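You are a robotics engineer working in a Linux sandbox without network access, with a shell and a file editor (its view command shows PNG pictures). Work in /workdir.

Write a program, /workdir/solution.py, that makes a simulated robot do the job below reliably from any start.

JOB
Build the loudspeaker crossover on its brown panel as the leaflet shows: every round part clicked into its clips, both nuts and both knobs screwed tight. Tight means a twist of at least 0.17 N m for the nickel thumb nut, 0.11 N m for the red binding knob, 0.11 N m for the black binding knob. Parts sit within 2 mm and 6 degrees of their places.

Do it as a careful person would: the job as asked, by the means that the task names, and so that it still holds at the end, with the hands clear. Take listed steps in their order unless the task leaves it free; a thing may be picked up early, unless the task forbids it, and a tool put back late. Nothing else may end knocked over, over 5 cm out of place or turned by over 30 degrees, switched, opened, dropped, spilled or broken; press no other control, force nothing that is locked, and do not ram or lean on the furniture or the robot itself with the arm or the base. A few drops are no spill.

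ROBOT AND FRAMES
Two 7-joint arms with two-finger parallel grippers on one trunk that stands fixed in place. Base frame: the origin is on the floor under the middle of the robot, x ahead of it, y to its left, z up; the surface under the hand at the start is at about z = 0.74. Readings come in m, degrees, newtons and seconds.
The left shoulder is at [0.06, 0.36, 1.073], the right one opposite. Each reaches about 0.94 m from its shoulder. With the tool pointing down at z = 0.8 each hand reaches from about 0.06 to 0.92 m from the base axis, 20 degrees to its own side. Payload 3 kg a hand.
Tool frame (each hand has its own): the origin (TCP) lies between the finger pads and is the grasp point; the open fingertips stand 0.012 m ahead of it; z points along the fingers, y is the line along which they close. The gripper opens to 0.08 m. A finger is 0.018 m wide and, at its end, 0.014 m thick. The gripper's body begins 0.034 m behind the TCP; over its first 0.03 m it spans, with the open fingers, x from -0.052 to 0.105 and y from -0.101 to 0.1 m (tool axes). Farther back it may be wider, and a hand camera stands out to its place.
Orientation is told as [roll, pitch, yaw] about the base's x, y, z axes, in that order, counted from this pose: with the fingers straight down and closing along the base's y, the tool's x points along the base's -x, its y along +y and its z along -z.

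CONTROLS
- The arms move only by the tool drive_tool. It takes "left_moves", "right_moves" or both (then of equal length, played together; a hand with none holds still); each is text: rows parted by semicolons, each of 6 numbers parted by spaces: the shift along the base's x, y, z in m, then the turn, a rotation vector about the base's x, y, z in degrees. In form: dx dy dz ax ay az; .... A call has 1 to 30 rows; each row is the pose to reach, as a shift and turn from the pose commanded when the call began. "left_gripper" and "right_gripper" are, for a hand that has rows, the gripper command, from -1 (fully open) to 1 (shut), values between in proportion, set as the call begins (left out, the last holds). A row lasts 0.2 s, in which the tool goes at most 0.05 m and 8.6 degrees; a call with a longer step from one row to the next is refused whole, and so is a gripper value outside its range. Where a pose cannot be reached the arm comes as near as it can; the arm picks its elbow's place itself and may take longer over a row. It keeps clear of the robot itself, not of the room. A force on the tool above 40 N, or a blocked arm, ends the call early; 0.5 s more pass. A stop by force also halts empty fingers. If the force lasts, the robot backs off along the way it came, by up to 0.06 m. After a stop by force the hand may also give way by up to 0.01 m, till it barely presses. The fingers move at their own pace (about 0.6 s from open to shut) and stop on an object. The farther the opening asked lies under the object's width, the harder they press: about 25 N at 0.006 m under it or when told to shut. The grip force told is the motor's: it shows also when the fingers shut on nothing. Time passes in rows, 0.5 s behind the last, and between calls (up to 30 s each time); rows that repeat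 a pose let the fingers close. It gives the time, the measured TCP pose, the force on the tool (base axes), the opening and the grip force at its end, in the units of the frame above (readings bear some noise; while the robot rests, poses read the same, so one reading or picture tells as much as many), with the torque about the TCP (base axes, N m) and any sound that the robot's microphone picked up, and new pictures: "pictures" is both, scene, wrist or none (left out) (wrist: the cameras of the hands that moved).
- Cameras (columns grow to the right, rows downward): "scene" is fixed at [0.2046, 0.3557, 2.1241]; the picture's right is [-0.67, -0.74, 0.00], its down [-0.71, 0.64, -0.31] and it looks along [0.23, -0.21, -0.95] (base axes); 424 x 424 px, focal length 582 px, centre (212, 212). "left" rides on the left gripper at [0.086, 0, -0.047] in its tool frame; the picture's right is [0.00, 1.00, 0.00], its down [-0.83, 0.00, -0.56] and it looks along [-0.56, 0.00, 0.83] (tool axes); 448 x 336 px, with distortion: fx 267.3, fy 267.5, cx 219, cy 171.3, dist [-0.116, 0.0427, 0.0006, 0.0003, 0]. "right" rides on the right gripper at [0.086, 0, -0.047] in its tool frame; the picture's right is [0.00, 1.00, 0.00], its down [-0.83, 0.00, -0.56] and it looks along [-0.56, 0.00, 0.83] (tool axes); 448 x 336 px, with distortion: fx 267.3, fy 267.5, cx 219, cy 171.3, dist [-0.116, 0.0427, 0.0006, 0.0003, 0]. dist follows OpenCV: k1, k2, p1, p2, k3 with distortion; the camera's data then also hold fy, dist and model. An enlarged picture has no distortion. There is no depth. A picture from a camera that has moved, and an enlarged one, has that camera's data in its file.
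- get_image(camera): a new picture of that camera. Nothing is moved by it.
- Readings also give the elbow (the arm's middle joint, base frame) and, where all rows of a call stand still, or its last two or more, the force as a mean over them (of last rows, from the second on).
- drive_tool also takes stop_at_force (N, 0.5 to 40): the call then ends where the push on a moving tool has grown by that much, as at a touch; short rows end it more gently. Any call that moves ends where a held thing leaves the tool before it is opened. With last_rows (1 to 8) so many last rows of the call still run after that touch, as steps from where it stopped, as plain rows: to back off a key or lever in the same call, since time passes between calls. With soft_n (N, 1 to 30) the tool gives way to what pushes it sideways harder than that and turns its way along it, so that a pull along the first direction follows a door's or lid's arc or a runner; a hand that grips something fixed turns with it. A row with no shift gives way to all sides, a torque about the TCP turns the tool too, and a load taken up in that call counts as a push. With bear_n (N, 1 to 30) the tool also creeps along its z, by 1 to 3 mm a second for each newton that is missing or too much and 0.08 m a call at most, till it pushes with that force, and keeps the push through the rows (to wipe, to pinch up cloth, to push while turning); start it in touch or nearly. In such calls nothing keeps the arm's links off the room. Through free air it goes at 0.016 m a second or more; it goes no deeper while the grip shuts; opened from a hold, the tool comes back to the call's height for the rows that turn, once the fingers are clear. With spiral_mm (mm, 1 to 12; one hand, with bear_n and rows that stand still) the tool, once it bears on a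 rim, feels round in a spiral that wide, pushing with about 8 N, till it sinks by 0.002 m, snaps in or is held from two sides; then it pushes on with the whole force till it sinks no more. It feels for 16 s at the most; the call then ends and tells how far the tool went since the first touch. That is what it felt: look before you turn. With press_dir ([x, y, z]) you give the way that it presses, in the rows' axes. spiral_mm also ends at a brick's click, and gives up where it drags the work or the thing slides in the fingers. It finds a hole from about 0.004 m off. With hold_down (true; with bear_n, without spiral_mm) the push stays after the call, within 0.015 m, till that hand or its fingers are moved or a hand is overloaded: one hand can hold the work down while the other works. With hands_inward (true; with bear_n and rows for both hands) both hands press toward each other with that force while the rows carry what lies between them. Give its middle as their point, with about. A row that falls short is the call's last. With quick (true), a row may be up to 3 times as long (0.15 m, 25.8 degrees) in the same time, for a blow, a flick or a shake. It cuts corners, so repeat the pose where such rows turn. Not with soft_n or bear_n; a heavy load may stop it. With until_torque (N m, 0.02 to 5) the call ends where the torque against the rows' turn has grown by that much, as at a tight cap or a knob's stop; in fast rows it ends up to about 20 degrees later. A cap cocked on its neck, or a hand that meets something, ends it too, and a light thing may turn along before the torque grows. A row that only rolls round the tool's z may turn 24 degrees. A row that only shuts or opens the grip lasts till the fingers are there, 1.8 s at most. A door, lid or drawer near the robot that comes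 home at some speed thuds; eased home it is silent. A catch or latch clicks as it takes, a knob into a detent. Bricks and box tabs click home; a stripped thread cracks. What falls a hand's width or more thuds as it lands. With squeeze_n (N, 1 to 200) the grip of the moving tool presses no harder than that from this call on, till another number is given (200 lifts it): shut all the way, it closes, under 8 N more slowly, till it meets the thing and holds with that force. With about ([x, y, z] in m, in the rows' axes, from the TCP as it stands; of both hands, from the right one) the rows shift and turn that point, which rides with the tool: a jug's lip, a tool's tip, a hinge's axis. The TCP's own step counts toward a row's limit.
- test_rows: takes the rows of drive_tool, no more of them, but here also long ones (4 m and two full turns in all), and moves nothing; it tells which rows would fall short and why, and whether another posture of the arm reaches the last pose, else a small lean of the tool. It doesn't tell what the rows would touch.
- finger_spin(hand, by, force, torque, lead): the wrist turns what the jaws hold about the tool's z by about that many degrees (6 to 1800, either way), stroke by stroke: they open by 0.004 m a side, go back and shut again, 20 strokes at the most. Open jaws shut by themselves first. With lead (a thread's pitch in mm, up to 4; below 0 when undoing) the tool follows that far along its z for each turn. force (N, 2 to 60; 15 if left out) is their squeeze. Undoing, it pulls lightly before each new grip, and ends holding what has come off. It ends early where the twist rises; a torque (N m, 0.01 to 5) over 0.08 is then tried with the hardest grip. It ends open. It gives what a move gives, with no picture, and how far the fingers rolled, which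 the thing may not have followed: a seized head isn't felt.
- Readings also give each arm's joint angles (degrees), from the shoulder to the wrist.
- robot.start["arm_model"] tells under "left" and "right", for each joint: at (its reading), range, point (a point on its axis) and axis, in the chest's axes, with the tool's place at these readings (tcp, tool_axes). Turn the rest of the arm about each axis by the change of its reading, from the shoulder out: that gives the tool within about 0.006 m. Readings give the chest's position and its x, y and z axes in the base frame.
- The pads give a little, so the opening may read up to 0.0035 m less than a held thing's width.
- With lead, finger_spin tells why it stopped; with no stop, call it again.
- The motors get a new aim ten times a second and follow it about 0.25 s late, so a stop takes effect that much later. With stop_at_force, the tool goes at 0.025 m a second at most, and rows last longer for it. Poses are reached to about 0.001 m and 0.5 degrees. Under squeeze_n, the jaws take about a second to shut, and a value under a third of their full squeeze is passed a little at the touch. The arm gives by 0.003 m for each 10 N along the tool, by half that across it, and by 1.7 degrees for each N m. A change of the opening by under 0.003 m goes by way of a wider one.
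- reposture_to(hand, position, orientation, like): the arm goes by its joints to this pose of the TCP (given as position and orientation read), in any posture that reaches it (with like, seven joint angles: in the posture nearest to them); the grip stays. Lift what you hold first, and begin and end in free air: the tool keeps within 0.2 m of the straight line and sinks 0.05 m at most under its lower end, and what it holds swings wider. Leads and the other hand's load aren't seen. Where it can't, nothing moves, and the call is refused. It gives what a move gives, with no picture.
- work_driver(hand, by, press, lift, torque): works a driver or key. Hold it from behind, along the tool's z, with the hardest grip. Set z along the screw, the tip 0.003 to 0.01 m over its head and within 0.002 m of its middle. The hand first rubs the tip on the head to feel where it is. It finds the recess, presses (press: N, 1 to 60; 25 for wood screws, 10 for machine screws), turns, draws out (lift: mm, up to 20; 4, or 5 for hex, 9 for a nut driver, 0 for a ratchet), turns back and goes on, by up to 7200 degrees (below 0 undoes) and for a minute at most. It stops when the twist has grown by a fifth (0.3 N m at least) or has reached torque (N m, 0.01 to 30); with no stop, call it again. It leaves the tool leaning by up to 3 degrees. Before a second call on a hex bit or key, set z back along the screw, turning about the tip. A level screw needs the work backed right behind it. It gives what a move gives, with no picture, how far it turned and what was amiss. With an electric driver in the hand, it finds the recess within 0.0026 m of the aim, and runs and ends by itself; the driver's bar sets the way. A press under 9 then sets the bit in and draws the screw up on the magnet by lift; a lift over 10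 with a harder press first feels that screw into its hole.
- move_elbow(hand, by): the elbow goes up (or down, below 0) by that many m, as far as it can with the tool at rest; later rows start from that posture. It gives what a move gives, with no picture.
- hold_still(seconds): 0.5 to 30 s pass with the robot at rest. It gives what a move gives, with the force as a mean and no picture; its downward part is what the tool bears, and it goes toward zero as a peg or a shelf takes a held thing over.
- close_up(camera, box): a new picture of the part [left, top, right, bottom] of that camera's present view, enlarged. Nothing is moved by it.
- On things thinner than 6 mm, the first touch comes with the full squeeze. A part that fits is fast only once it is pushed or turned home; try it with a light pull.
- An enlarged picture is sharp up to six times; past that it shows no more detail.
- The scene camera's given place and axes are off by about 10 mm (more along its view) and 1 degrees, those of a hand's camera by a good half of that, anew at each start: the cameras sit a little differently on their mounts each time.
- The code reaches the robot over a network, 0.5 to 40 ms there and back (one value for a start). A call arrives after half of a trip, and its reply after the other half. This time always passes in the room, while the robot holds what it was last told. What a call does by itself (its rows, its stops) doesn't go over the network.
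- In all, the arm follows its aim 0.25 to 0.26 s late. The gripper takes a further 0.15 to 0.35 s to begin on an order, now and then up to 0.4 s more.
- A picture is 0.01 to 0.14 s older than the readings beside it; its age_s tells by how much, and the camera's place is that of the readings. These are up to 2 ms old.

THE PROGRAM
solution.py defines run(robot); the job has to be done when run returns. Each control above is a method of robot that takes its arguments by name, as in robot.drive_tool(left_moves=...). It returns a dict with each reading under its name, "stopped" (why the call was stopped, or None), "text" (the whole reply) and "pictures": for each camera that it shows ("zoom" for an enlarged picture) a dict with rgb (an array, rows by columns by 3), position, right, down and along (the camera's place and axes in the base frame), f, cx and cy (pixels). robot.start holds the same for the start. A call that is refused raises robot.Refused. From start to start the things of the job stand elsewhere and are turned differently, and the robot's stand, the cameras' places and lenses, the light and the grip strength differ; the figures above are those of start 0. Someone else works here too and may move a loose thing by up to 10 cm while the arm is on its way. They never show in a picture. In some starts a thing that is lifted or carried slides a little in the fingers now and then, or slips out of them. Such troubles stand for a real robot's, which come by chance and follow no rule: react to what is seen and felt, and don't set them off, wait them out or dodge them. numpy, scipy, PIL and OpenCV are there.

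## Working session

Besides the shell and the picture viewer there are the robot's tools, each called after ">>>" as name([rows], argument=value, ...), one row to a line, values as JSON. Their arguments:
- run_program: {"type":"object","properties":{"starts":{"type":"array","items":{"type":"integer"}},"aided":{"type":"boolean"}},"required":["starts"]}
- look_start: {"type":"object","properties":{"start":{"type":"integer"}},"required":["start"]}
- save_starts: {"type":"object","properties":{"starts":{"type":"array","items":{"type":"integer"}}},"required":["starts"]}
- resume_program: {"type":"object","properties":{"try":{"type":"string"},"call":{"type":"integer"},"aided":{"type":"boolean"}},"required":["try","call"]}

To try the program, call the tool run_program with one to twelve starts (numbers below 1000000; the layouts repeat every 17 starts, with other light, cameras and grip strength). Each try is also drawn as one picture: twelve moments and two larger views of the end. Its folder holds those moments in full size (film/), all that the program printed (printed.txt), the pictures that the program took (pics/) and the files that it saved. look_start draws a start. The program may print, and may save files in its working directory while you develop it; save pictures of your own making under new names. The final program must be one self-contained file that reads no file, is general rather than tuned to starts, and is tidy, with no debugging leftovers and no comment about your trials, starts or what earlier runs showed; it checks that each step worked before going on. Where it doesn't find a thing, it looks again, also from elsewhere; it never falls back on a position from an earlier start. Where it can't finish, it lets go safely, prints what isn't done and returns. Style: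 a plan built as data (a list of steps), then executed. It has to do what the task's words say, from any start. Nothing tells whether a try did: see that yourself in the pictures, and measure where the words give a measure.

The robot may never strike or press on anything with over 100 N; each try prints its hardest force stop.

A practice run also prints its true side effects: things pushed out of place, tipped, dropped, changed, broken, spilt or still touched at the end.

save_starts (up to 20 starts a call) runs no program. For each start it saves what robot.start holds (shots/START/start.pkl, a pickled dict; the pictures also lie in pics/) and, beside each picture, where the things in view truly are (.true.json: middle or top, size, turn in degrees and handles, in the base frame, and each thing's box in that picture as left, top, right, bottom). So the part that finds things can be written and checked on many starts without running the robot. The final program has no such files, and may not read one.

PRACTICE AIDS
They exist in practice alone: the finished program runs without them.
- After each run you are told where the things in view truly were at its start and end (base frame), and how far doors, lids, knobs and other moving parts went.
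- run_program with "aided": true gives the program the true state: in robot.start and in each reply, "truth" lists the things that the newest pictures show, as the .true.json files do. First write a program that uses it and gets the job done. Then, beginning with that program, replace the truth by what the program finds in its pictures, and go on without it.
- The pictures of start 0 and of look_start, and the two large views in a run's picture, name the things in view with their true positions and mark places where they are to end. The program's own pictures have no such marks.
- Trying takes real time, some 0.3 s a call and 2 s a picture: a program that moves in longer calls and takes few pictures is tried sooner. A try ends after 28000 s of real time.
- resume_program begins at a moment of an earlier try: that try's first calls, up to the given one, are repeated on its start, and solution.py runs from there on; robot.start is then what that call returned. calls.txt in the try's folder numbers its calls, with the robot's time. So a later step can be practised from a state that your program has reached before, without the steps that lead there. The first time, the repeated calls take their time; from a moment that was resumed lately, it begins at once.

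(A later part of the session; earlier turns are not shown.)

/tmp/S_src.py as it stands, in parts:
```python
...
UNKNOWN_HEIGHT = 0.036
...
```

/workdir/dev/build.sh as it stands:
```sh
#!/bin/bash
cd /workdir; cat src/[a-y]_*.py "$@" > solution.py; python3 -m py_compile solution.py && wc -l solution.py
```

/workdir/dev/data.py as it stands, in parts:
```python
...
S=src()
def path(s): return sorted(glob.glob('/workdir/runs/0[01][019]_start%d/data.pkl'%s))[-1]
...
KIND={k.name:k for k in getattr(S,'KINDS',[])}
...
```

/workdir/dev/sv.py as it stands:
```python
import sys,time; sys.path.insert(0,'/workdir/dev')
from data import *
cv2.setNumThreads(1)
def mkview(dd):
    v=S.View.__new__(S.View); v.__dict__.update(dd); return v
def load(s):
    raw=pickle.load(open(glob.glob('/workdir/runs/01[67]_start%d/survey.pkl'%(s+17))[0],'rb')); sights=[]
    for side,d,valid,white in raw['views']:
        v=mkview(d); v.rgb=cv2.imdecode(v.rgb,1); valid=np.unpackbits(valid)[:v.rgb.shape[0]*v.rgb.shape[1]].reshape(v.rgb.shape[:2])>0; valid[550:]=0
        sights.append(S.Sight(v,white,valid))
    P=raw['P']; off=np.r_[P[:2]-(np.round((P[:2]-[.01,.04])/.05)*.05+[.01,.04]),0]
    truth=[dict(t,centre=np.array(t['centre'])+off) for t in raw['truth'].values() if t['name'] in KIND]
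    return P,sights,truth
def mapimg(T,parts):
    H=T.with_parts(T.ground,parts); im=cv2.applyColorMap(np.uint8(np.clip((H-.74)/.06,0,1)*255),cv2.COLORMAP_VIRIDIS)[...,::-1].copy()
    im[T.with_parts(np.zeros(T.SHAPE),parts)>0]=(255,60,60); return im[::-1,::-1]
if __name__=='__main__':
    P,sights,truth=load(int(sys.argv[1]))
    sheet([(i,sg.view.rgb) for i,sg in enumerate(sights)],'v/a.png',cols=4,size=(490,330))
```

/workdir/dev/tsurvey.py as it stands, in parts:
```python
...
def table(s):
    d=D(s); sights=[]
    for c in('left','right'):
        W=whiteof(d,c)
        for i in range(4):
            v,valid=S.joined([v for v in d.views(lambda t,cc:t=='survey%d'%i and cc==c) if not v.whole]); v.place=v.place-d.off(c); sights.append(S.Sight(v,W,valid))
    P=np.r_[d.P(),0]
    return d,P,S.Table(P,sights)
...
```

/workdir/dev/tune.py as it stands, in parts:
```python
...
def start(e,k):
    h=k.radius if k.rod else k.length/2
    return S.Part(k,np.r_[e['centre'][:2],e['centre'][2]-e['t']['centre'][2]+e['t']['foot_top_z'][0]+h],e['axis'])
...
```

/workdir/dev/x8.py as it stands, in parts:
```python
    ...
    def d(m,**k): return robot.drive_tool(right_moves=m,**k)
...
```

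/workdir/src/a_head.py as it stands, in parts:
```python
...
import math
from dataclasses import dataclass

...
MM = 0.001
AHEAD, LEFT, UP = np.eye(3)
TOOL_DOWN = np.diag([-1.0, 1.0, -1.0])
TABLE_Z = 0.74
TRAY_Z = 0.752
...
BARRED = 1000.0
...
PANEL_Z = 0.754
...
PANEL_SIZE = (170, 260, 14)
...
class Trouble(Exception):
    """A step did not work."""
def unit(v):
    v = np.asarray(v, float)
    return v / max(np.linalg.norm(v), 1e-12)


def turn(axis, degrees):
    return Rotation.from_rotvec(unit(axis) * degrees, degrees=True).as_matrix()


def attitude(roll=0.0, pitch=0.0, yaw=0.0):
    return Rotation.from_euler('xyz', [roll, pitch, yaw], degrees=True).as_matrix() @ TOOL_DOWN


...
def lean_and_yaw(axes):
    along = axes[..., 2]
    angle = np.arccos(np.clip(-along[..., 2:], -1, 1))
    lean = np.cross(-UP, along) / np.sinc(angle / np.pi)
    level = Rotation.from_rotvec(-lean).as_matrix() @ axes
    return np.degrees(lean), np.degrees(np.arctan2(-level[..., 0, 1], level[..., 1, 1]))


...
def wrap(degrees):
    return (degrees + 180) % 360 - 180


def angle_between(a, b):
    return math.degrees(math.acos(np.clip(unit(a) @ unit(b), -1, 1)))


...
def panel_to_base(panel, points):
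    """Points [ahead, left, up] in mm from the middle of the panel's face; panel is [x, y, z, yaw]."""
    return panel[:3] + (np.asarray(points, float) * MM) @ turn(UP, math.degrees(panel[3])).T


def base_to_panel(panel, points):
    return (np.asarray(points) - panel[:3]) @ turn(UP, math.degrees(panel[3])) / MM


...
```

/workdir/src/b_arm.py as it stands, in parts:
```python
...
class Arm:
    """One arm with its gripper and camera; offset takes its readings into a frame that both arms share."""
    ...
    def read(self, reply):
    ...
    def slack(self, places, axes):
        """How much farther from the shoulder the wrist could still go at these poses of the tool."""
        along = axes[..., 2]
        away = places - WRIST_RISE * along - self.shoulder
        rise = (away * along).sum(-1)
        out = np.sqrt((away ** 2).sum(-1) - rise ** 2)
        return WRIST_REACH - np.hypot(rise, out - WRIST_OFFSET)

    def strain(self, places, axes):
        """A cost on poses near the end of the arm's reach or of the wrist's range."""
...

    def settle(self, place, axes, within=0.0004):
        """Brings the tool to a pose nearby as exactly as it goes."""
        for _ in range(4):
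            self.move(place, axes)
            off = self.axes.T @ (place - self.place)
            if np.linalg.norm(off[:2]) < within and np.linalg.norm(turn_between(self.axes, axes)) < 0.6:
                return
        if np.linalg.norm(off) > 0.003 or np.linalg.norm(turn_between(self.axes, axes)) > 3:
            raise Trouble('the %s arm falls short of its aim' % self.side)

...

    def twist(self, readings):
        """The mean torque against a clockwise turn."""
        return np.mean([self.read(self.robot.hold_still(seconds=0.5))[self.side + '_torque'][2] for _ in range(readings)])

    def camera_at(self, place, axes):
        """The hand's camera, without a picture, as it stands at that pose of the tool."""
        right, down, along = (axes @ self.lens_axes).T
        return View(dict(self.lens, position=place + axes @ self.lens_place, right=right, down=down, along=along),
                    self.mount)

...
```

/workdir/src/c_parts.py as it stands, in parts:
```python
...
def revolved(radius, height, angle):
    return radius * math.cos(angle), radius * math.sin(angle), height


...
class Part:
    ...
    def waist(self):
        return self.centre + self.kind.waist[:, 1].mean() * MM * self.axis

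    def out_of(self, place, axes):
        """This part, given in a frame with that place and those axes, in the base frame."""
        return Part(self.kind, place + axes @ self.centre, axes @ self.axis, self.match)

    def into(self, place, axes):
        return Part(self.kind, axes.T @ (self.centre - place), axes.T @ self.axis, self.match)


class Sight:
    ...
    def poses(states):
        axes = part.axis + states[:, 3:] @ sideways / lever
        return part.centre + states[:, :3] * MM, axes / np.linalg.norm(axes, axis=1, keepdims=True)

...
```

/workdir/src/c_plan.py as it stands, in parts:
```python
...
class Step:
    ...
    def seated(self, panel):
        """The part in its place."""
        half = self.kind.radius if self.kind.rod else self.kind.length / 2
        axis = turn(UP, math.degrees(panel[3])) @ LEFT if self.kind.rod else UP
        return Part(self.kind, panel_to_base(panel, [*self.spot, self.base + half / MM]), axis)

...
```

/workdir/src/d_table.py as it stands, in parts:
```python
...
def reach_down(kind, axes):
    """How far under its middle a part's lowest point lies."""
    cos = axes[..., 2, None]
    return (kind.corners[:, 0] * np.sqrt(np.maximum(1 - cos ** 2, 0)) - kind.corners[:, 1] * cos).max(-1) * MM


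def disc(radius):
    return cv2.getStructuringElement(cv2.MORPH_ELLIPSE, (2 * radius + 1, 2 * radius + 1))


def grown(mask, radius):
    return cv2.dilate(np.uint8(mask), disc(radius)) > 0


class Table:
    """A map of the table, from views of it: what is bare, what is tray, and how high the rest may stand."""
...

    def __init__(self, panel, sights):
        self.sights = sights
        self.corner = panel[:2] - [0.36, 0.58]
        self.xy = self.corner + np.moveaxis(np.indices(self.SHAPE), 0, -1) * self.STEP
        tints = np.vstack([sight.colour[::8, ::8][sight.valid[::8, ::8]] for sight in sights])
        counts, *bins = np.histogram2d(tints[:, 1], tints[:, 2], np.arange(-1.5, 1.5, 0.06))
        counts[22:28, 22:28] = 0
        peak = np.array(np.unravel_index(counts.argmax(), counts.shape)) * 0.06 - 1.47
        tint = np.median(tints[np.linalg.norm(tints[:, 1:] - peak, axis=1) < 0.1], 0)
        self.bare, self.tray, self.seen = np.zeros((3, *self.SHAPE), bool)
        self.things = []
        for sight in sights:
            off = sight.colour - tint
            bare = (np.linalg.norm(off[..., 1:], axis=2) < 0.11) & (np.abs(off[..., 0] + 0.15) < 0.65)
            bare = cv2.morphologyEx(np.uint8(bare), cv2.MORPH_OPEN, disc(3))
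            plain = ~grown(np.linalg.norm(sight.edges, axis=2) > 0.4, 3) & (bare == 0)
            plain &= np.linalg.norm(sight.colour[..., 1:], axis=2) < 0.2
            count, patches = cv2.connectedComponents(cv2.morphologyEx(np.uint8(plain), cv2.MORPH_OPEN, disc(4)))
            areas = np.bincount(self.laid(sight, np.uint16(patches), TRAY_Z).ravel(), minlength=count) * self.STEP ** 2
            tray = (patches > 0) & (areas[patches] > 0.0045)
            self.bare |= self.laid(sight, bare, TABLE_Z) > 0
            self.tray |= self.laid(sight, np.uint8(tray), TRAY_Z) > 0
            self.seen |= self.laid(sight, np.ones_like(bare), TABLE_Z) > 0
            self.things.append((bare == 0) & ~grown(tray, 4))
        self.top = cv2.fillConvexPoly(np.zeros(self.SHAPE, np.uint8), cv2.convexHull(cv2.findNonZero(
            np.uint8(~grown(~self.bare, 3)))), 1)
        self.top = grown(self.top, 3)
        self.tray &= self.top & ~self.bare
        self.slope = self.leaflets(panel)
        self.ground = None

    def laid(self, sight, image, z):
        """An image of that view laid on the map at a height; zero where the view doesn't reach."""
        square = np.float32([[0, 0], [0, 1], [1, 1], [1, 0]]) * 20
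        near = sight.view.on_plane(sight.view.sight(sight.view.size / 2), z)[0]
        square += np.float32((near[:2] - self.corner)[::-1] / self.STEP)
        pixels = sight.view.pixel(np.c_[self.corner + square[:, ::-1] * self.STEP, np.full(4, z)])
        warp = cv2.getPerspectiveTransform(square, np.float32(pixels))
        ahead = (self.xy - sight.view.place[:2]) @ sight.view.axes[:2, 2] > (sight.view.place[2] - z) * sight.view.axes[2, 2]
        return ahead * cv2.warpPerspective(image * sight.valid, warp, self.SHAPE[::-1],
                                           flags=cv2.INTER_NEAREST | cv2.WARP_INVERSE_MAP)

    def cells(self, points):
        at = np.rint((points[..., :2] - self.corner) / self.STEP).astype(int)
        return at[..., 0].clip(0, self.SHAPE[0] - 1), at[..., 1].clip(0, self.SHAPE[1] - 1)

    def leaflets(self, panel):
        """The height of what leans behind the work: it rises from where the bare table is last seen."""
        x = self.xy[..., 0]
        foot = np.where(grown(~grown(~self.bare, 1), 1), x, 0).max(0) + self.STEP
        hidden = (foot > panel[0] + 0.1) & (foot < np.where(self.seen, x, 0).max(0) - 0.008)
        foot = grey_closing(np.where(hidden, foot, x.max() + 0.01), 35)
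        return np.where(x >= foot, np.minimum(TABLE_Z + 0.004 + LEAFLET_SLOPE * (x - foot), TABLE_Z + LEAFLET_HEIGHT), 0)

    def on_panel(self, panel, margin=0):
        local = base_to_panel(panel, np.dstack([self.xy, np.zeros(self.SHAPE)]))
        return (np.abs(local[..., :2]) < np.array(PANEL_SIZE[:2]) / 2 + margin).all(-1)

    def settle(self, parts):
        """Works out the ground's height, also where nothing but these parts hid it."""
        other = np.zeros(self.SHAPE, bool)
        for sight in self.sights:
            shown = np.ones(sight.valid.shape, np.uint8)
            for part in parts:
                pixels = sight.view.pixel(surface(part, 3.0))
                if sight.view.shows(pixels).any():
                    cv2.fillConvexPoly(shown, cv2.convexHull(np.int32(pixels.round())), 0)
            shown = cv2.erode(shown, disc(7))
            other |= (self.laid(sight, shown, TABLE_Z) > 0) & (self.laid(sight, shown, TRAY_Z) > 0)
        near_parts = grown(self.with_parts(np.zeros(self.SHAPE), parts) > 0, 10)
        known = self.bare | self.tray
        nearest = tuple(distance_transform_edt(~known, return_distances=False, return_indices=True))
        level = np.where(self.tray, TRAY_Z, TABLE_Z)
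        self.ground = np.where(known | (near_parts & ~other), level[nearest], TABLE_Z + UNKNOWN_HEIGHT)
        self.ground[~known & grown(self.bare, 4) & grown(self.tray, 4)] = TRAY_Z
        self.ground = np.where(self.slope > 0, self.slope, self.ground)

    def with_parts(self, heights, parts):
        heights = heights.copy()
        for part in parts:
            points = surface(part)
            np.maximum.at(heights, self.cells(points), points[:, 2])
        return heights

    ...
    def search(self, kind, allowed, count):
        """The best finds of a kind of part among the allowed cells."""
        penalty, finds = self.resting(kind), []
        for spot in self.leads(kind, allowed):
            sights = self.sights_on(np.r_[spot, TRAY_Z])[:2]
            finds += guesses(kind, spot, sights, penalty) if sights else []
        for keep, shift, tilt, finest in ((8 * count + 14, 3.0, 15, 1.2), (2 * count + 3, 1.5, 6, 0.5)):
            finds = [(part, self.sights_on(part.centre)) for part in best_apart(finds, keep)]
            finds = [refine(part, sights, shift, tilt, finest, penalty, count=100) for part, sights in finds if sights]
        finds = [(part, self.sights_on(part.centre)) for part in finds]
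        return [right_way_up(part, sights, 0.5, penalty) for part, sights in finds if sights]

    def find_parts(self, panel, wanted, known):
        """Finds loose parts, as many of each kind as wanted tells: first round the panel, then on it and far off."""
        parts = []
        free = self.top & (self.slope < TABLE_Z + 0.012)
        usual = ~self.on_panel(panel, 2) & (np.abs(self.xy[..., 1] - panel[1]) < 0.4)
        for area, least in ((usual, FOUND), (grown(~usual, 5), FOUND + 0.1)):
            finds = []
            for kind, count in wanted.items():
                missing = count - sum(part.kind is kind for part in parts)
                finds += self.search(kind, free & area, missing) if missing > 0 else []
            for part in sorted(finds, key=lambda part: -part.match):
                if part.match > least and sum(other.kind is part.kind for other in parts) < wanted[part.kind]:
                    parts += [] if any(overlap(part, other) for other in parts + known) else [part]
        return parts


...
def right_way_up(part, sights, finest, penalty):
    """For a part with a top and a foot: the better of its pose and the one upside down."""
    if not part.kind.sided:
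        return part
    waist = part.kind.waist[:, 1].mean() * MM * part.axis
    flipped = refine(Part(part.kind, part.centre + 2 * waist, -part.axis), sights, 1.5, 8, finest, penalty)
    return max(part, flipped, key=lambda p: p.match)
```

```bash
cd /workdir
python3 - <<'E'
def sub(f,a,b):
    s=open(f).read(); assert s.count(a)==1,(f,a,s.count(a)); open(f,'w').write(s.replace(a,b))
f='src/d_table.py'
s=open(f).read()
a=s.index("    def __init__(self, panel, sights):"); b=s.index("    def laid(")
s=s[:a]+'''    def __init__(self, panel, sights):
        self.corner = panel[:2] - [0.36, 0.58]
        self.xy = self.corner + np.moveaxis(np.indices(self.SHAPE), 0, -1) * self.STEP
        tints = np.vstack([sight.colour[::8, ::8][sight.valid[::8, ::8]] for sight in sights])
        counts, *_ = np.histogram2d(tints[:, 1], tints[:, 2], np.arange(-1.5, 1.5, 0.06))
        counts[22:28, 22:28] = 0
        peak = np.array(np.unravel_index(counts.argmax(), counts.shape)) * 0.06 - 1.47
        self.tint = np.median(tints[np.linalg.norm(tints[:, 1:] - peak, axis=1) < 0.1], 0)
        self.bare, self.tray, self.seen = np.zeros((3, *self.SHAPE), bool)
        self.take(sights)
        self.top = cv2.fillConvexPoly(np.zeros(self.SHAPE, np.uint8), cv2.convexHull(cv2.findNonZero(
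            np.uint8(~grown(~self.bare, 3)))), 1)
        self.top = grown(self.top, 3)
        self.tray &= self.top & ~self.bare
        self.slope = self.leaflets(panel)
        self.ground = None

    def take(self, sights):
        """Makes these the views in which parts are looked for."""
        self.sights, self.things = sights, []
        for sight in sights:
            off = sight.colour - self.tint
            bare = (np.linalg.norm(off[..., 1:], axis=2) < 0.11) & (np.abs(off[..., 0] + 0.15) < 0.65)
            bare = cv2.morphologyEx(np.uint8(bare), cv2.MORPH_OPEN, disc(3))
            plain = ~grown(np.linalg.norm(sight.edges, axis=2) > 0.4, 3) & (bare == 0)
            plain &= np.linalg.norm(sight.colour[..., 1:], axis=2) < 0.2
            count, patches = cv2.connectedComponents(cv2.morphologyEx(np.uint8(plain), cv2.MORPH_OPEN, disc(4)))
            areas = np.bincount(self.laid(sight, np.uint16(patches), TRAY_Z).ravel(), minlength=count) * self.STEP ** 2
            tray = (patches > 0) & (areas[patches] > 0.0045)
            self.bare |= self.laid(sight, bare, TABLE_Z) > 0
            self.tray |= self.laid(sight, np.uint8(tray), TRAY_Z) > 0
            self.seen |= self.laid(sight, np.ones_like(bare), TABLE_Z) > 0
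            self.things.append((bare == 0) & ~grown(tray, 4))

'''+s[b:]
a=s.index("    def on_panel("); b=s.index("    def settle(")
s=s[:a]+'''    def on_panel(self, panel, margin=0):
        local = base_to_panel(panel, np.dstack([self.xy, np.zeros(self.SHAPE)]))
        return (np.abs(local[..., :2]) < np.array(PANEL_SIZE[:2]) / 2 + margin).all(-1)

    def with_panel(self, panel):
        """The heights of the ground with the panel, its clips and its posts."""
        heights = np.where(self.on_panel(panel), np.maximum(self.ground, PANEL_Z), self.ground)
        for step in PLAN:
            radius, end = step.kind.radius / MM, step.kind.length / MM / 2
            if step.kind.rod:
                ahead, left = np.meshgrid(np.arange(-radius - 2, radius + 2.1), np.arange(end - 7, end + 3.1))
                ahead, left, top = np.r_[ahead, ahead], np.r_[left, -left], step.base + 2 * radius
            else:
                (ahead, left), top = np.mgrid[-2:3, -2:3], POST_HEIGHTS[step.spot]
            points = panel_to_base(panel, np.dstack([ahead, left, 0 * left]) + [*step.spot, top])
            np.maximum.at(heights, self.cells(points), points[..., 2])
        return heights

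'''+s[b:]
s=s.replace("    def settle(self, parts):","    def level(self, panel, parts):")
s=s.replace("        self.ground = np.where(self.slope > 0","        self.ground[self.on_panel(panel, 6) & ~grown(self.tray, 2)] = TABLE_Z\n        self.ground = np.where(self.slope > 0")
s=s.replace('''        return [right_way_up(part, sights, 0.5, penalty) for part, sights in finds if sights]
''','''        finds = [(right_way_up(part, sights, 0.5, penalty), len(sights)) for part, sights in finds if sights]
        return [replace(part, match=part.match - 0.12 * (views == 1)) for part, views in finds]
''')
s=s.replace('''        free = self.top & (self.slope < TABLE_Z + 0.012)
''','''        free = self.top & (self.slope < TABLE_Z + 0.012) & (self.with_parts(np.zeros(self.SHAPE), known) == 0)
''')
open(f,'w').write(s)
sub('src/a_head.py',"from dataclasses import dataclass","from collections import Counter\nfrom dataclasses import dataclass, replace")
s=open('src/b_arm.py').read()
a=s.index("    def twist("); b=s.index("    def camera_at")
open('src/b_arm.py','w').write(s[:a]+s[b:])
E
cat > src/e_room.py <<'E'


# ---------------------------------------------------------------- choosing poses for the hand

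# Points on the hand in mm of the tool frame; a finger's y counts outward from its pad.
FINGER = MM * np.array([(x, y, 12.5) for x in np.linspace(-9, 9, 5) for y in np.linspace(0, 14, 5)] +
                       [(x, y, z) for x in (-9, 0, 9) for y, z in ((0, 3), (14, 3), (0, -6), (14, -6), (19, -10), (26, -16))])
BODY = MM * np.array([(x, y, -34 if abs(y) < 80 else -41) for x in (-15, 15) for y in np.linspace(-101, 101, 17)] +
                     [(x, y, -43 - max(x - 45, 0) / 4) for x in np.linspace(-52, 105, 14) for y in (-22, 0, 22)] +
                     [revolved(r, z, t) for r, z in ((50, -75), (60, -150)) for t in np.arange(12) * np.pi / 6])
FINGERTIP = 0.0125
TILTS = np.arange(-35, 56, 5.0)
SQUARE = {'clip': 10, 'slip': 10, 'screw': 3.5}


def fingers(openings):
    one = FINGER + np.multiply.outer(openings, LEFT / 2)[..., None, :]
    return np.concatenate([one, one * [1, -1, 1]], -2)


class Room:
    """How high things stand on the table, spread to the sides by a little (tight) and by more (loose)."""

    def __init__(self, table, heights):
        self.cells = table.cells
        self.tight, self.loose = (cv2.dilate(np.float32(heights), disc(radius)) for radius in (1, 3))

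    def sunk(self, heights, places, axes, points):
        """How deep points of the tool frame lie in these heights, at each of many poses."""
        spots = places[:, None] + points @ axes.swapaxes(1, 2)
        return heights[self.cells(spots)] - spots[..., 2]

    def crowding(self, places, axes, openings):
        """A cost on poses at which the hand touches things or comes near them."""
        points = fingers(openings)
        tight = np.clip(self.sunk(self.tight, places, axes, points) / MM + 1.4, 0, 4)
        loose = np.clip(self.sunk(self.loose, places, axes, points) / MM, 0, 4)
        body = np.maximum(self.sunk(self.loose, places, axes, BODY).max(1) / MM + 7, 0)
        return 25 * tight.mean(1) + 2 * tight.max(1) + 3 * loose.mean(1) + body ** 2 / 2


@dataclass(eq=False)
class Pose:
    arm: Arm
    place: np.ndarray
    axes: np.ndarray
    opening: float
    cost: float

    def back(self, by):
        return self.place - by * self.axes[:, 2]


def tilted(axes, degrees):
    """Tool axes turned about the line along which the fingers close."""
    return axes @ Rotation.from_rotvec(np.multiply.outer(degrees, LEFT), degrees=True).as_matrix()


def skew(kind, axes):
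    """The tilt of the hand that makes a part lie or stand as on the panel, from the part's axis in the tool frame."""
    x, z = axes[..., 0], axes[..., 2]
    angle = np.degrees(np.arctan2(z, x) if kind.rod else np.arctan2(x, -z))
    return np.where(np.abs(axes[..., 1]) > 0.7, 0, angle if kind.sided else wrap(2 * angle) / 2)


def rest_cost(kind, off):
    """A cost on letting a part go that many degrees off its right attitude: it drops back, or stays on its side."""
    off = np.abs(wrap(off) if kind.sided else wrap(2 * off) / 2)
    return np.minimum((off / 7) ** 2, 18 + ((off - 90) / 7) ** 2)


def lean_cost(axes):
    return (np.degrees(np.arccos(np.clip(-axes[..., 2, 2], -1, 1))) / 22) ** 2


def grips(part):
    """Ways to take a part: the tool's axes, the part's width between the pads and a shift along the tool's x."""
    kind, ways = part.kind, []
    level = unit(np.cross(part.axis, UP) + 1e-6 * LEFT)
    lines = [(turn(part.axis, angle) @ level, 2 * kind.radius) for angle in range(0, 360, 10)]
    lines += [(sign * part.axis, kind.length) for sign in (-1, 1) if kind.rod]
    for line, width in lines:
        if abs(line[2]) < 0.6:
            down = unit(line[2] * line - UP)
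            upright = np.c_[np.cross(line, down), line, down]
            square = np.clip(-skew(kind, upright.T @ part.axis), TILTS[0], TILTS[-1])
            ways += [(axes, width, shift * MM) for axes in tilted(upright, np.r_[square, TILTS[1::2]])
                     for shift in ((-4, 0, 4) if kind.rod and width < kind.length else (0,))]
    return (np.array(column) for column in zip(*ways))


def best_grasp(room, arms, part, seats, step, bias):
    """The best pose in which to take a part, minding what comes after. Seats tells for each arm what it costs to fit
    the part; bias adds the caller's own costs."""
    kind = part.kind
    axes, widths, shifts = grips(part)
    held = part.axis @ axes
    off = skew(kind, held)
    staged = 12 + rest_cost(kind, off[:, None] - np.clip(TILTS, -29, 50)).min(1) + (off / 25) ** 2 * (np.abs(off) < 60)
    direct = np.where((np.abs(off) < SQUARE[step.action] - 2) & (np.abs(held[:, 1]) < 0.7), 0.4 * np.abs(off), BARRED)
    options = []
    for bite in np.unique(np.maximum(kind.bite - np.array([0, 0.7, 1.4, 2.5, 4, 5, 6.5]) * MM, MM)):
        places = part.waist() + (bite - FINGERTIP) * axes[..., 2] - shifts[:, None] * axes[..., 0]
        closed = room.crowding(places, axes, widths + 0.003) + room.crowding(places - 0.02 * axes[..., 2], axes, widths + 0.012)
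        for play, tax in ((0.014, 0), (0.008, 1.5)):
            costs = closed + room.crowding(places, axes, widths + play) + tax + 0.008 / bite + lean_cost(axes) + 200 * np.abs(shifts)
            for arm in arms:
                total = costs + arm.strain(places, axes) + np.minimum(direct + seats[arm], staged) + bias(arm, places, axes)
                i = total.argmin()
                options.append(Pose(arm, places[i], axes[i], widths[i] + play, total[i]))
    return min(options, key=lambda pose: pose.cost)


def best_seat(room, arm, held, seat):
    """The best pose of the tool that brings a held part (given in the tool frame) to its seat."""
    kind = held.kind
    along = math.degrees(math.atan2(seat.axis[1], seat.axis[0]))
    yaws = [along, along + 180] if kind.rod else np.arange(-180, 180, 15)
    axes = tilted(np.array([attitude(yaw=yaw) for yaw in yaws]), skew(kind, held.axis))
    places, openings = seat.centre - axes @ held.centre, np.full(len(axes), 2 * kind.radius + 0.006)
    costs = room.crowding(places, axes, openings) + arm.strain(places, axes) + 0.6 * (1 + axes[:, 0, 0])
    costs += 0.2 * np.linalg.norm(axes - arm.axes, axis=(1, 2))
    i = costs.argmin()
    return Pose(arm, places[i], axes[i], openings[i], costs[i])


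def best_rest(room, arms, arm, held, panel):
    """The best pose of the tool in which to set a held part down on the free table before the panel."""
    kind = held.kind
    off = skew(kind, held.axis)
    tilts = np.r_[np.clip(off, TILTS[0], TILTS[-1]), TILTS]
    axes = np.concatenate([tilted(attitude(yaw=yaw), tilts) for yaw in range(-180, 180, 30)])
    lying = axes @ held.axis
    wrong = np.tile(rest_cost(kind, off - tilts) * (abs(held.axis[1]) < 0.7), 12) + kind.rod * lying[:, 0] ** 2
    openings, options = np.full(len(axes), arm.width + 0.008), []
    ring = 0.05 * np.array([revolved(r, 0, t) for r in (0, 0.4, 0.7, 1) for t in np.arange(16) * np.pi / 8])
    for ahead, left in np.mgrid[-130:-261:-30, -180:181:30].reshape(2, -1).T:
        spot = panel_to_base(panel, [ahead, left, -PANEL_SIZE[2]])
        taken = np.mean(room.loose[room.cells(spot + ring)] > TABLE_Z + 0.002)
        if taken < 0.3:
            places = spot + np.outer(reach_down(kind, lying), UP) - axes @ held.centre
            costs = wrong + room.crowding(places, axes, openings) + arm.strain(places, axes) + 0.5 * lean_cost(axes)
            costs += 200 * taken + sum(100 * max(0.05 - other.slack(spot, TOOL_DOWN), 0) for other in arms) - ahead / 100
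            i = costs.argmin()
            options.append(Pose(arm, places[i], axes[i], openings[i], costs[i]))
    if not options:
        raise Trouble('there is no free place on the table')
    return min(options, key=lambda pose: pose.cost)
E
cat > dev/t10.py <<'E'
import sys; sys.path.insert(0,'/workdir/dev')
from sv import *
from multiprocessing import Pool
class Rb: start=pickle.load(open('/workdir/shots/0/start.pkl','rb'))
def one(s):
    arms=[S.Arm(Rb,'left'),S.Arm(Rb,'right')]
    P,sights,truth=load(s); parts=[S.Part(KIND[n],c,a,m) for n,c,a,m in pickle.load(open('/tmp/parts%d.pkl'%s,'rb'))]
    T=S.Table(P,sights); T.level(P,parts); done=[]; out=[]; t0=time.time(); ns=0
    for st in S.PLAN:
        c=[p for p in parts if p.kind is st.kind]
        if not c: continue
        p=c[0]; parts.remove(p); room=S.Room(T,T.with_parts(T.with_panel(P),parts+done)); seat=st.seated(P); msg=[]
        if abs(p.axis[2])<.1 and p.kind.rod: p.axis=S.unit(p.axis*[1,1,0])
        if abs(p.axis[2])>.994: p.axis=S.UP*np.sign(p.axis[2])
        ideal=S.Part(p.kind,np.array([0,0,.0125-p.kind.bite*(.6 if p.kind.rod else 1)])+S.UP*p.kind.waist[:,1].mean()*.001,S.AHEAD if p.kind.rod else -S.UP)
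        seats={a:S.best_seat(room,a,ideal,seat).cost for a in arms}
        for k in range(4):
            g=S.best_grasp(room,arms,p,seats,st,lambda *a:0); h=p.into(g.place,g.axes); off=S.skew(p.kind,h.axis); lean,yaw=S.lean_and_yaw(g.axes)
            bite=12.5-h.waist()[2]*1000; g.arm.width=g.opening-.014
            m='%s c%.1f yaw%.0f lean%.0f off%.0f b%.1f'%(g.arm.side[0],g.cost,yaw,np.linalg.norm(lean),off,bite)
            if abs(off)<S.SQUARE[st.action] and abs(h.axis[1])<.7 and seats[g.arm]<100:
                if g.cost>9 or k: msg.append(m+' seat%.1f'%seats[g.arm])
                break
            r=S.best_rest(room,arms,g.arm,h,P); p=h.out_of(r.place,r.axes); ns+=1; msg.append(m+' >rest c%.1f tilt%.0f'%(r.cost,S.angle_between(p.axis,S.UP)))
            p.axis=S.unit(p.axis*[1,1,0]) if abs(p.axis[2])<.7 else S.UP*np.sign(p.axis[2]); p.centre[2]=.74+S.reach_down(p.kind,p.axis)
        if len(msg)==1 or len(msg)>2 or msg and (float(msg[0].split()[1][1:])>18): out.append('  %s: %s'%(p.kind.name[:12],' | '.join(msg)))
        done.append(seat)
    print(s,'stagings',ns,'t%.0f'%(time.time()-t0),*out,sep='\n' if 0 else ' ',flush=True)
if __name__=='__main__':
    with Pool(2,maxtasksperchild=1) as p: p.map(one,list(map(int,sys.argv[1:])) or range(17),1)
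E
sed -i 's/^KIND=.*/KIND={st.kind.name:st.kind for st in S.PLAN}/' dev/data.py
OMP_NUM_THREADS=1 timeout 500 python3 dev/t10.py 2>&1 | tail -30
```

```text
0 stagings 3 t2   white speake: l c140.1 yaw22 lean10 off0 b3.0 >rest c1.6 tilt90 | l c3.3 yaw-90 lean0 off0 b4.5 seat1.5   red tweeter : l c32.2 yaw-132 lean30 off30 b3.0 >rest c2.5 tilt90 | l c2.0 yaw-90 lean0 off0 b8.1 seat1.0   red post col: r c38.6 yaw-0 lean0 off0 b1.7 seat0.0   red binding : r c12.4 yaw120 lean0 off0 b4.0 seat0.0   large air co: r c66.6 yaw150 lean0 off0 b5.6 seat0.1   clamp disc: r c76.3 yaw30 lean0 off0 b3.3 seat36.0   clamp disc: r c64.2 yaw-10 lean20 off20 b1.5 >rest c3.7 tilt170 | l c26.6 yaw-40 lean0 off0 b1.0 seat17.9
1 stagings 4 t2   green power : l c71.4 yaw1 lean0 off0 b3.0 >rest c1.6 tilt90 | l c3.5 yaw-90 lean0 off0 b4.5 seat1.7   iron-cored c: l c28.2 yaw1 lean20 off0 b3.0 >rest c1.6 tilt90 | l c1.8 yaw-90 lean0 off0 b9.5 seat1.0   black bindin: r c20.6 yaw-0 lean0 off0 b4.0 seat0.0   large air co: r c76.7 yaw-30 lean0 off0 b5.6 seat0.6   clamp disc: l c78.9 yaw-110 lean10 off10 b2.6 >rest c3.6 tilt170 | l c26.6 yaw-30 lean0 off0 b1.0 seat35.9   clamp disc: r c85.6 yaw-0 lean0 off0 b4.0 seat17.9
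2 stagings 5 t3   green power : r c92.5 yaw143 lean10 off0 b3.0 seat1.8   red post col: r c59.8 yaw-0 lean0 off0 b1.7 seat0.0   black bindin: r c15.9 yaw-0 lean0 off0 b4.0 seat0.0   red binding : r c105.8 yaw-10 lean20 off-97 b1.0 >rest c19.7 tilt92 | l c32.0 yaw-150 lean0 off90 b4.0 >rest c19.6 tilt90 | l c32.0 yaw-150 lean0 off90 b4.0 >rest c19.6 tilt90 | l c32.0 yaw-150 lean0 off90 b4.0 >rest c19.6 tilt90   large air co: r c87.3 yaw140 lean0 off0 b5.6 seat0.1   clamp disc: r c85.4 yaw-20 lean0 off0 b3.3 seat36.0   clamp disc: r c78.9 yaw30 lean0 off0 b4.0 seat17.9   nickel thumb: r c87.2 yaw80 lean0 off0 b3.0 seat0.0
3 stagings 2 t2   green power : l c107.3 yaw-55 lean0 off0 b3.0 >rest c1.9 tilt90 | r c3.5 yaw90 lean0 off0 b4.5 seat1.8   blue film ca: l c32.1 yaw-24 lean0 off0 b4.5 seat1.6   iron-cored c: l c52.8 yaw-48 lean0 off0 b4.5 seat1.0   clamp disc: l c80.3 yaw-10 lean0 off0 b3.3 seat35.9   clamp disc: r c80.3 yaw-0 lean0 off0 b3.3 >rest c9.8 tilt165 | l c26.6 yaw-30 lean0 off0 b1.0 seat17.9   nickel thumb: l c67.1 yaw-40 lean0 off0 b4.5 seat0.0
4 stagings 2 t2   green power : l c68.0 yaw-18 lean10 off0 b3.0 >rest c1.6 tilt90 | l c2.8 yaw-90 lean0 off0 b4.5 seat1.0   large air co: r c39.5 yaw140 lean0 off0 b5.6 seat0.7   small air co: l c50.7 yaw-10 lean0 off0 b3.0 seat0.0   clamp disc: r c73.7 yaw10 lean0 off0 b3.3 seat36.5   clamp disc: r c76.1 yaw-0 lean0 off0 b3.3 seat17.9
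5 stagings 3 t2   green power : l c108.7 yaw-131 lean0 off0 b3.0 >rest c1.6 tilt90 | l c2.8 yaw-90 lean0 off0 b4.5 seat1.0   green power : l c25.5 yaw-19 lean20 off0 b3.0 >rest c1.6 tilt90 | l c3.5 yaw-90 lean0 off0 b4.5 seat1.7   blue film ca: l c136.4 yaw42 lean10 off-0 b3.0 seat1.6   red binding : r c30.2 yaw80 lean0 off0 b4.0 seat0.0   clamp disc: r c78.4 yaw20 lean0 off0 b3.3 seat36.6   clamp disc: r c67.7 yaw-20 lean0 off0 b3.3 seat17.9   nickel thumb: r c34.6 yaw-10 lean0 off0 b4.5 seat0.7
7 stagings 0 t2   green power : l c28.6 yaw-127 lean0 off0 b3.0 seat1.0   red tweeter : l c26.5 yaw-64 lean14 off-10 b3.0 seat1.0   clamp disc: r c79.9 yaw70 lean0 off0 b3.3 seat36.0   clamp disc: r c72.5 yaw-20 lean0 off0 b3.3 seat17.9   nickel thumb: r c40.0 yaw-10 lean0 off0 b3.0 seat0.0
6 stagings 2 t2   black post c: r c61.4 yaw10 lean0 off0 b1.0 seat0.0   large air co: r c28.9 yaw97 lean11 off10 b3.0 >rest c1.7 tilt180 | l c1.1 yaw-20 lean0 off0 b7.0 seat0.0   small air co: l c26.6 yaw-89 lean19 off-0 b4.5 seat0.0   clamp disc: l c73.7 yaw-150 lean0 off0 b4.0 seat36.7   clamp disc: r c68.4 yaw-10 lean0 off0 b4.0 seat19.5
9 stagings 3 t2   white speake: l c132.4 yaw-96 lean30 off0 b3.0 seat1.5   red tweeter : l c111.5 yaw-22 lean0 off0 b3.0 >rest c1.6 tilt90 | r c2.0 yaw90 lean0 off0 b8.1 seat1.0   iron-cored c: l c18.1 yaw90 lean30 off0 b3.0 >rest c1.6 tilt90 | r c1.8 yaw90 lean0 off0 b9.5 seat1.0   black bindin: r c66.0 yaw90 lean20 off20 b1.5 >rest c2.0 tilt0 | r c2.0 yaw-0 lean0 off0 b4.0 seat0.0   small air co: r c14.1 yaw90 lean0 off0 b6.3 seat0.0   clamp disc: r c81.3 yaw10 lean0 off0 b4.0 seat36.0   clamp disc: r c76.8 yaw20 lean0 off0 b4.0 seat17.9
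8 stagings 5 t3   blue film ca: l c94.4 yaw6 lean0 off0 b3.0 >rest c1.7 tilt90 | r c3.0 yaw90 lean0 off0 b5.5 seat1.6   black post c: r c94.5 yaw30 lean0 off0 b1.0 seat0.0   small air co: r c57.8 yaw-20 lean0 off0 b3.0 seat0.0   clamp disc: r c87.5 yaw-10 lean0 off0 b3.3 >rest c9.8 tilt165 | l c26.6 yaw-30 lean0 off0 b1.0 seat35.9   clamp disc: r c78.8 yaw70 lean0 off0 b3.3 seat17.9
10 stagings 2 t2   white speake: r c115.2 yaw24 lean0 off0 b3.0 seat1.5   green power : l c81.5 yaw-145 lean10 off0 b3.0 >rest c1.6 tilt90 | r c3.5 yaw90 lean0 off0 b4.5 seat1.7   clamp disc: r c71.4 yaw-0 lean0 off0 b3.3 seat36.0   clamp disc: r c74.8 yaw-20 lean10 off-10 b2.6 >rest c3.6 tilt170 | l c26.6 yaw-40 lean0 off0 b1.0 seat17.9
11 stagings 5 t3   green power : l c91.3 yaw-22 lean10 off0 b3.0 seat1.8   iron-cored c: l c100.5 yaw-62 lean10 off0 b3.0 >rest c1.6 tilt90 | r c1.8 yaw90 lean0 off0 b9.5 seat1.0   large air co: r c22.7 yaw110 lean10 off10 b2.0 >rest c1.7 tilt0 | l c1.1 yaw-160 lean0 off0 b7.0 seat0.0   small air co: l c36.5 yaw-40 lean0 off0 b3.0 seat0.0   clamp disc: r c71.5 yaw90 lean0 off0 b3.3 >rest c9.8 tilt165 | l c26.6 yaw-30 lean0 off0 b1.0 seat35.9   clamp disc: r c68.4 yaw-30 lean0 off0 b4.0 seat17.9   nickel thumb: l c31.2 yaw-100 lean0 off0 b4.5 seat0.0
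12 stagings 9 t4   white speake: l c190.7 yaw179 lean40 off0 b3.0 >rest c1.6 tilt90 | r c3.3 yaw90 lean0 off0 b4.5 seat1.5   blue film ca: l c55.7 yaw-47 lean0 off0 b3.0 >rest c1.6 tilt90 | r c3.0 yaw90 lean0 off0 b5.5 seat1.6   yellow film : l c25.8 yaw-14 lean0 off0 b8.8 >rest c1.6 tilt90 | l c2.5 yaw-90 lean0 off0 b9.5 seat1.7   black post c: r c22.7 yaw-0 lean10 off-10 b1.0 >rest c2.1 tilt5 | l c4.7 yaw-140 lean0 off0 b1.7 seat0.0   clamp disc: l c82.5 yaw-110 lean0 off0 b3.3 seat35.9   clamp disc: r c86.0 yaw100 lean0 off0 b3.3 >rest c9.8 tilt165 | l c26.6 yaw-30 lean0 off0 b1.0 seat17.9   nickel thumb: l c34.1 yaw-90 lean20 off-20 b4.5 >rest c2.0 tilt0 | l c1.1 yaw-160 lean0 off0 b7.0 seat0.0   nickel thumb: r c83.3 yaw90 lean0 off180 b3.0 >rest c56.2 tilt130 | l c26.3 yaw-120 lean50 off-40 b3.0 >rest c4.3 tilt5 | l c1.1 yaw-160 lean0 off0 b7.0 seat0.0
13 stagings 6 t3   white speake: l c68.4 yaw-24 lean20 off0 b3.0 >rest c1.6 tilt90 | r c3.3 yaw90 lean0 off0 b4.5 seat1.5   green power : l c107.6 yaw-132 lean10 off0 b3.0 >rest c1.6 tilt90 | r c3.5 yaw90 lean0 off0 b4.5 seat1.8   iron-cored c: l c62.8 yaw-94 lean0 off0 b4.5 >rest c1.6 tilt90 | r c1.8 yaw90 lean0 off0 b9.5 seat1.0   black post c: r c87.7 yaw10 lean0 off0 b1.0 seat0.0   red binding : r c67.5 yaw110 lean0 off0 b1.5 seat0.0   small air co: r c17.8 yaw110 lean0 off0 b5.6 seat0.0   clamp disc: r c85.4 yaw100 lean0 off0 b3.3 >rest c9.8 tilt165 | l c26.6 yaw-30 lean0 off0 b1.0 seat35.9   clamp disc: r c81.1 yaw-10 lean0 off0 b3.3 seat17.9   nickel thumb: r c70.0 yaw30 lean0 off0 b4.5 seat0.0
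14 stagings 3 t2   white speake: l c95.4 yaw-103 lean10 off0 b3.0 seat1.5   green power : l c64.2 yaw-19 lean0 off0 b3.0 >rest c1.6 tilt90 | r c3.5 yaw90 lean0 off0 b4.5 seat1.7   blue film ca: l c82.0 yaw4 lean0 off0 b3.0 seat1.6   red post col: r c20.5 yaw20 lean10 off-10 b1.0 >rest c2.1 tilt5 | l c4.7 yaw-160 lean0 off0 b1.7 seat0.0   small air co: r c77.7 yaw150 lean0 off0 b2.0 seat0.0   clamp disc: r c87.1 yaw20 lean0 off0 b3.3 >rest c9.8 tilt165 | l c26.6 yaw-30 lean0 off0 b1.0 seat35.9   clamp disc: r c86.3 yaw70 lean0 off0 b3.3 seat17.9   nickel thumb: l c20.5 yaw-120 lean0 off0 b4.5 seat0.0
15 stagings 2 t2   green power : l c52.5 yaw15 lean10 off0 b3.0 >rest c1.6 tilt90 | l c2.8 yaw-90 lean0 off0 b4.5 seat1.0   red tweeter : l c57.3 yaw-24 lean0 off0 b3.0 >rest c1.6 tilt90 | l c2.0 yaw-90 lean0 off0 b8.1 seat1.0   yellow film : l c75.6 yaw-90 lean10 off0 b3.0 seat2.0   small air co: l c41.0 yaw-30 lean0 off0 b3.0 seat0.0   clamp disc: l c78.4 yaw-20 lean0 off0 b3.3 seat35.9   clamp disc: r c86.1 yaw20 lean0 off0 b2.6 seat17.9
16 stagings 5 t3   blue film ca: l c34.5 yaw-46 lean10 off0 b3.0 >rest c1.6 tilt90 | r c3.0 yaw90 lean0 off0 b5.5 seat1.6   red tweeter : l c57.9 yaw3 lean0 off0 b3.0 >rest c1.6 tilt90 | r c2.0 yaw90 lean0 off0 b8.1 seat1.0   iron-cored c: l c59.7 yaw-71 lean10 off0 b3.0 >rest c1.6 tilt90 | r c1.8 yaw90 lean0 off0 b9.5 seat1.0   red post col: l c40.4 yaw178 lean30 off-15 b1.0 >rest c2.2 tilt5 | r c4.7 yaw30 lean0 off0 b1.7 seat0.0   red binding : r c12.3 yaw-0 lean0 off0 b1.5 seat0.0   clamp disc: r c81.6 yaw10 lean0 off0 b3.3 seat35.9   clamp disc: l c81.1 yaw-20 lean0 off0 b3.3 seat17.9   nickel thumb: l c77.7 yaw-20 lean0 off0 b3.0 seat0.0   nickel thumb: r c43.1 yaw-10 lean0 off0 b4.5 seat0.0
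```

```bash
cd /workdir && python3 - <<'E'
def sub(f,a,b):
    s=open(f).read(); assert s.count(a)==1,(f,a,s.count(a)); open(f,'w').write(s.replace(a,b))
f='src/d_table.py'
s=open(f).read()
a=s.index("        near_parts = grown("); b=s.index("    def with_parts")
s=s[:a]+'''        near_parts = grown(self.with_parts(np.zeros(self.SHAPE), parts) > 0, 10)
        known = self.bare | self.tray
        nearest = tuple(distance_transform_edt(~known, return_distances=False, return_indices=True))
        tray = (self.tray[nearest] | (grown(self.tray, 3) & ~known)) & ~self.on_panel(panel, 2)
        self.ground = np.maximum(np.where(tray, TRAY_Z, TABLE_Z), self.slope)
        self.doubt = ~(known | (near_parts & ~other) | self.on_panel(panel, 6) | (grown(self.bare, 4) & grown(self.tray, 4)))

'''+s[b:]
s=s.replace('''"""Works out the ground's height, also where nothing but these parts hid it."""''','''"""Works out the ground's height, and where there may be something on it besides these parts and the panel."""''')
s=s.replace("        self.ground = None\n","        self.ground = self.doubt = None\n")
open(f,'w').write(s)
f='src/e_room.py'
sub(f,'''    """How high things stand on the table, spread to the sides by a little (tight) and by more (loose)."""

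    def __init__(self, table, heights):
        self.cells = table.cells
        self.tight, self.loose = (cv2.dilate(np.float32(heights), disc(radius)) for radius in (1, 3))
''','''    """How high things stand on the table: known things spread to the sides by a little (tight) and by more (loose),
    things that may be there (doubtful), and all of them together (highest)."""

    def __init__(self, table, heights):
        self.cells = table.cells
        self.tight, self.loose = (cv2.dilate(np.float32(heights), disc(radius)) for radius in (1, 3))
        self.doubtful = np.float32(table.doubt * (TABLE_Z + UNKNOWN_HEIGHT))
        self.highest = np.maximum(self.loose, cv2.dilate(self.doubtful, disc(3)))
''')
sub(f,'''        tight = np.clip(self.sunk(self.tight, places, axes, points) / MM + 1.4, 0, 4)
        loose = np.clip(self.sunk(self.loose, places, axes, points) / MM, 0, 4)
        body = np.maximum(self.sunk(self.loose, places, axes, BODY).max(1) / MM + 7, 0)
        return 25 * tight.mean(1) + 2 * tight.max(1) + 3 * loose.mean(1) + body ** 2 / 2
''','''        tight = np.clip(self.sunk(self.tight, places, axes, points) / MM + 1.4, 0, 4)
        loose = np.clip(self.sunk(self.loose, places, axes, points) / MM, 0, 4)
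        doubtful = self.sunk(self.doubtful, places, axes, points) > 0.01
        body = np.maximum(self.sunk(self.highest, places, axes, BODY).max(1) / MM + 7, 0)
        return 15 * tight.mean(1) + tight.max(1) + 1.5 * loose.mean(1) + 12 * doubtful.mean(1) + body ** 2 / 2
''')
sub(f,'''            ways += [(axes, width, shift * MM) for axes in tilted(upright, np.r_[square, TILTS[1::2]])
                     for shift in ((-4, 0, 4) if kind.rod and width < kind.length else (0,))]
''','''            for tilt in [square, *TILTS[1::2]]:
                shifts = (-4, 0, 4) if kind.rod and width < kind.length else {0, -0.12 * tilt * (abs(tilt) > 15)}
                ways += [(tilted(upright, tilt), width, shift * MM) for shift in shifts]
''')
sub(f,"costs = room.crowding(places, axes, openings) + arm.strain(places, axes) + 0.6 * (1 + axes[:, 0, 0])","costs = room.crowding(places + 0.003 * UP, axes, openings) + arm.strain(places, axes) + 0.6 * (1 + axes[:, 0, 0])")
sub(f,"costs = wrong + room.crowding(places, axes, openings)","costs = wrong + room.crowding(places + 0.002 * UP, axes, openings)")
sub(f,"+ kind.rod * lying[:, 0] ** 2","+ 4 * lying[:, 0] ** 2")
sub(f,"room.loose[room.cells(spot + ring)]","room.highest[room.cells(spot + ring)]")
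sub('dev/t10.py',"if len(msg)==1 or len(msg)>2 or msg and (float(msg[0].split()[1][1:])>18)","if len(msg)>2 or msg and (float(msg[0].split()[1][1:])>(13 if len(msg)==1 else 24))")
E
OMP_NUM_THREADS=1 timeout 500 python3 dev/t10.py 2>&1 | tail -30
```

```text
1 stagings 1 t3   iron-cored c: l c13.7 yaw-89 lean10 off-0 b3.0 seat1.0
0 stagings 1 t3   red tweeter : l c26.4 yaw-132 lean30 off30 b3.0 >rest c2.5 tilt90 | l c2.0 yaw-90 lean0 off0 b8.1 seat1.0
3 stagings 1 t3   blue film ca: l c16.6 yaw-24 lean0 off0 b4.5 seat1.2
2 stagings 3 t3   red binding : r c37.5 yaw-12 lean0 off-96 b3.3 >rest c19.7 tilt91 | l c23.0 yaw-90 lean20 off70 b4.0 >rest c14.6 tilt20 | r c2.0 yaw20 lean0 off0 b4.0 seat0.0
4 stagings 1 t3   green power : l c38.1 yaw-18 lean10 off0 b3.0 >rest c1.6 tilt90 | l c2.8 yaw-90 lean0 off0 b4.5 seat1.0
5 stagings 1 t3   red binding : r c16.9 yaw80 lean0 off0 b4.0 seat0.0
6 stagings 0 t3   white speake: l c13.6 yaw-4 lean0 off0 b4.5 seat1.1
7 stagings 0 t3   green power : l c15.9 yaw-127 lean0 off0 b4.5 seat1.0   red tweeter : l c22.1 yaw-64 lean14 off-10 b3.0 seat1.0
8 stagings 1 t3
9 stagings 2 t3   white speake: l c88.3 yaw-6 lean20 off0 b3.0 >rest c1.6 tilt90 | r c2.9 yaw90 lean0 off0 b4.5 seat1.1
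10 stagings 0 t3
11 stagings 3 t4
13 stagings 2 t4
12 stagings 7 t5   white speake: l c125.7 yaw179 lean40 off0 b3.0 >rest c1.6 tilt90 | r c2.9 yaw90 lean0 off0 b4.5 seat1.1   nickel thumb: l c57.2 yaw-70 lean20 off160 b1.0 >rest c30.3 tilt110 | l c22.1 yaw-90 lean20 off70 b7.0 >rest c14.2 tilt20 | l c1.1 yaw-160 lean0 off0 b7.0 seat0.0
14 stagings 1 t3   green power : l c38.3 yaw-109 lean0 off0 b3.0 seat1.3
15 stagings 1 t3   green power : l c35.5 yaw15 lean10 off0 b3.0 >rest c1.6 tilt90 | l c2.8 yaw-90 lean0 off0 b4.5 seat1.0
16 stagings 3 t3   red tweeter : l c13.1 yaw-87 lean0 off0 b4.5 seat1.0   iron-cored c: l c14.7 yaw19 lean10 off0 b3.0 seat1.0   red post col: l c31.9 yaw178 lean30 off-15 b1.0 >rest c1.8 tilt0 | r c4.7 yaw30 lean0 off0 b1.7 seat0.0
```

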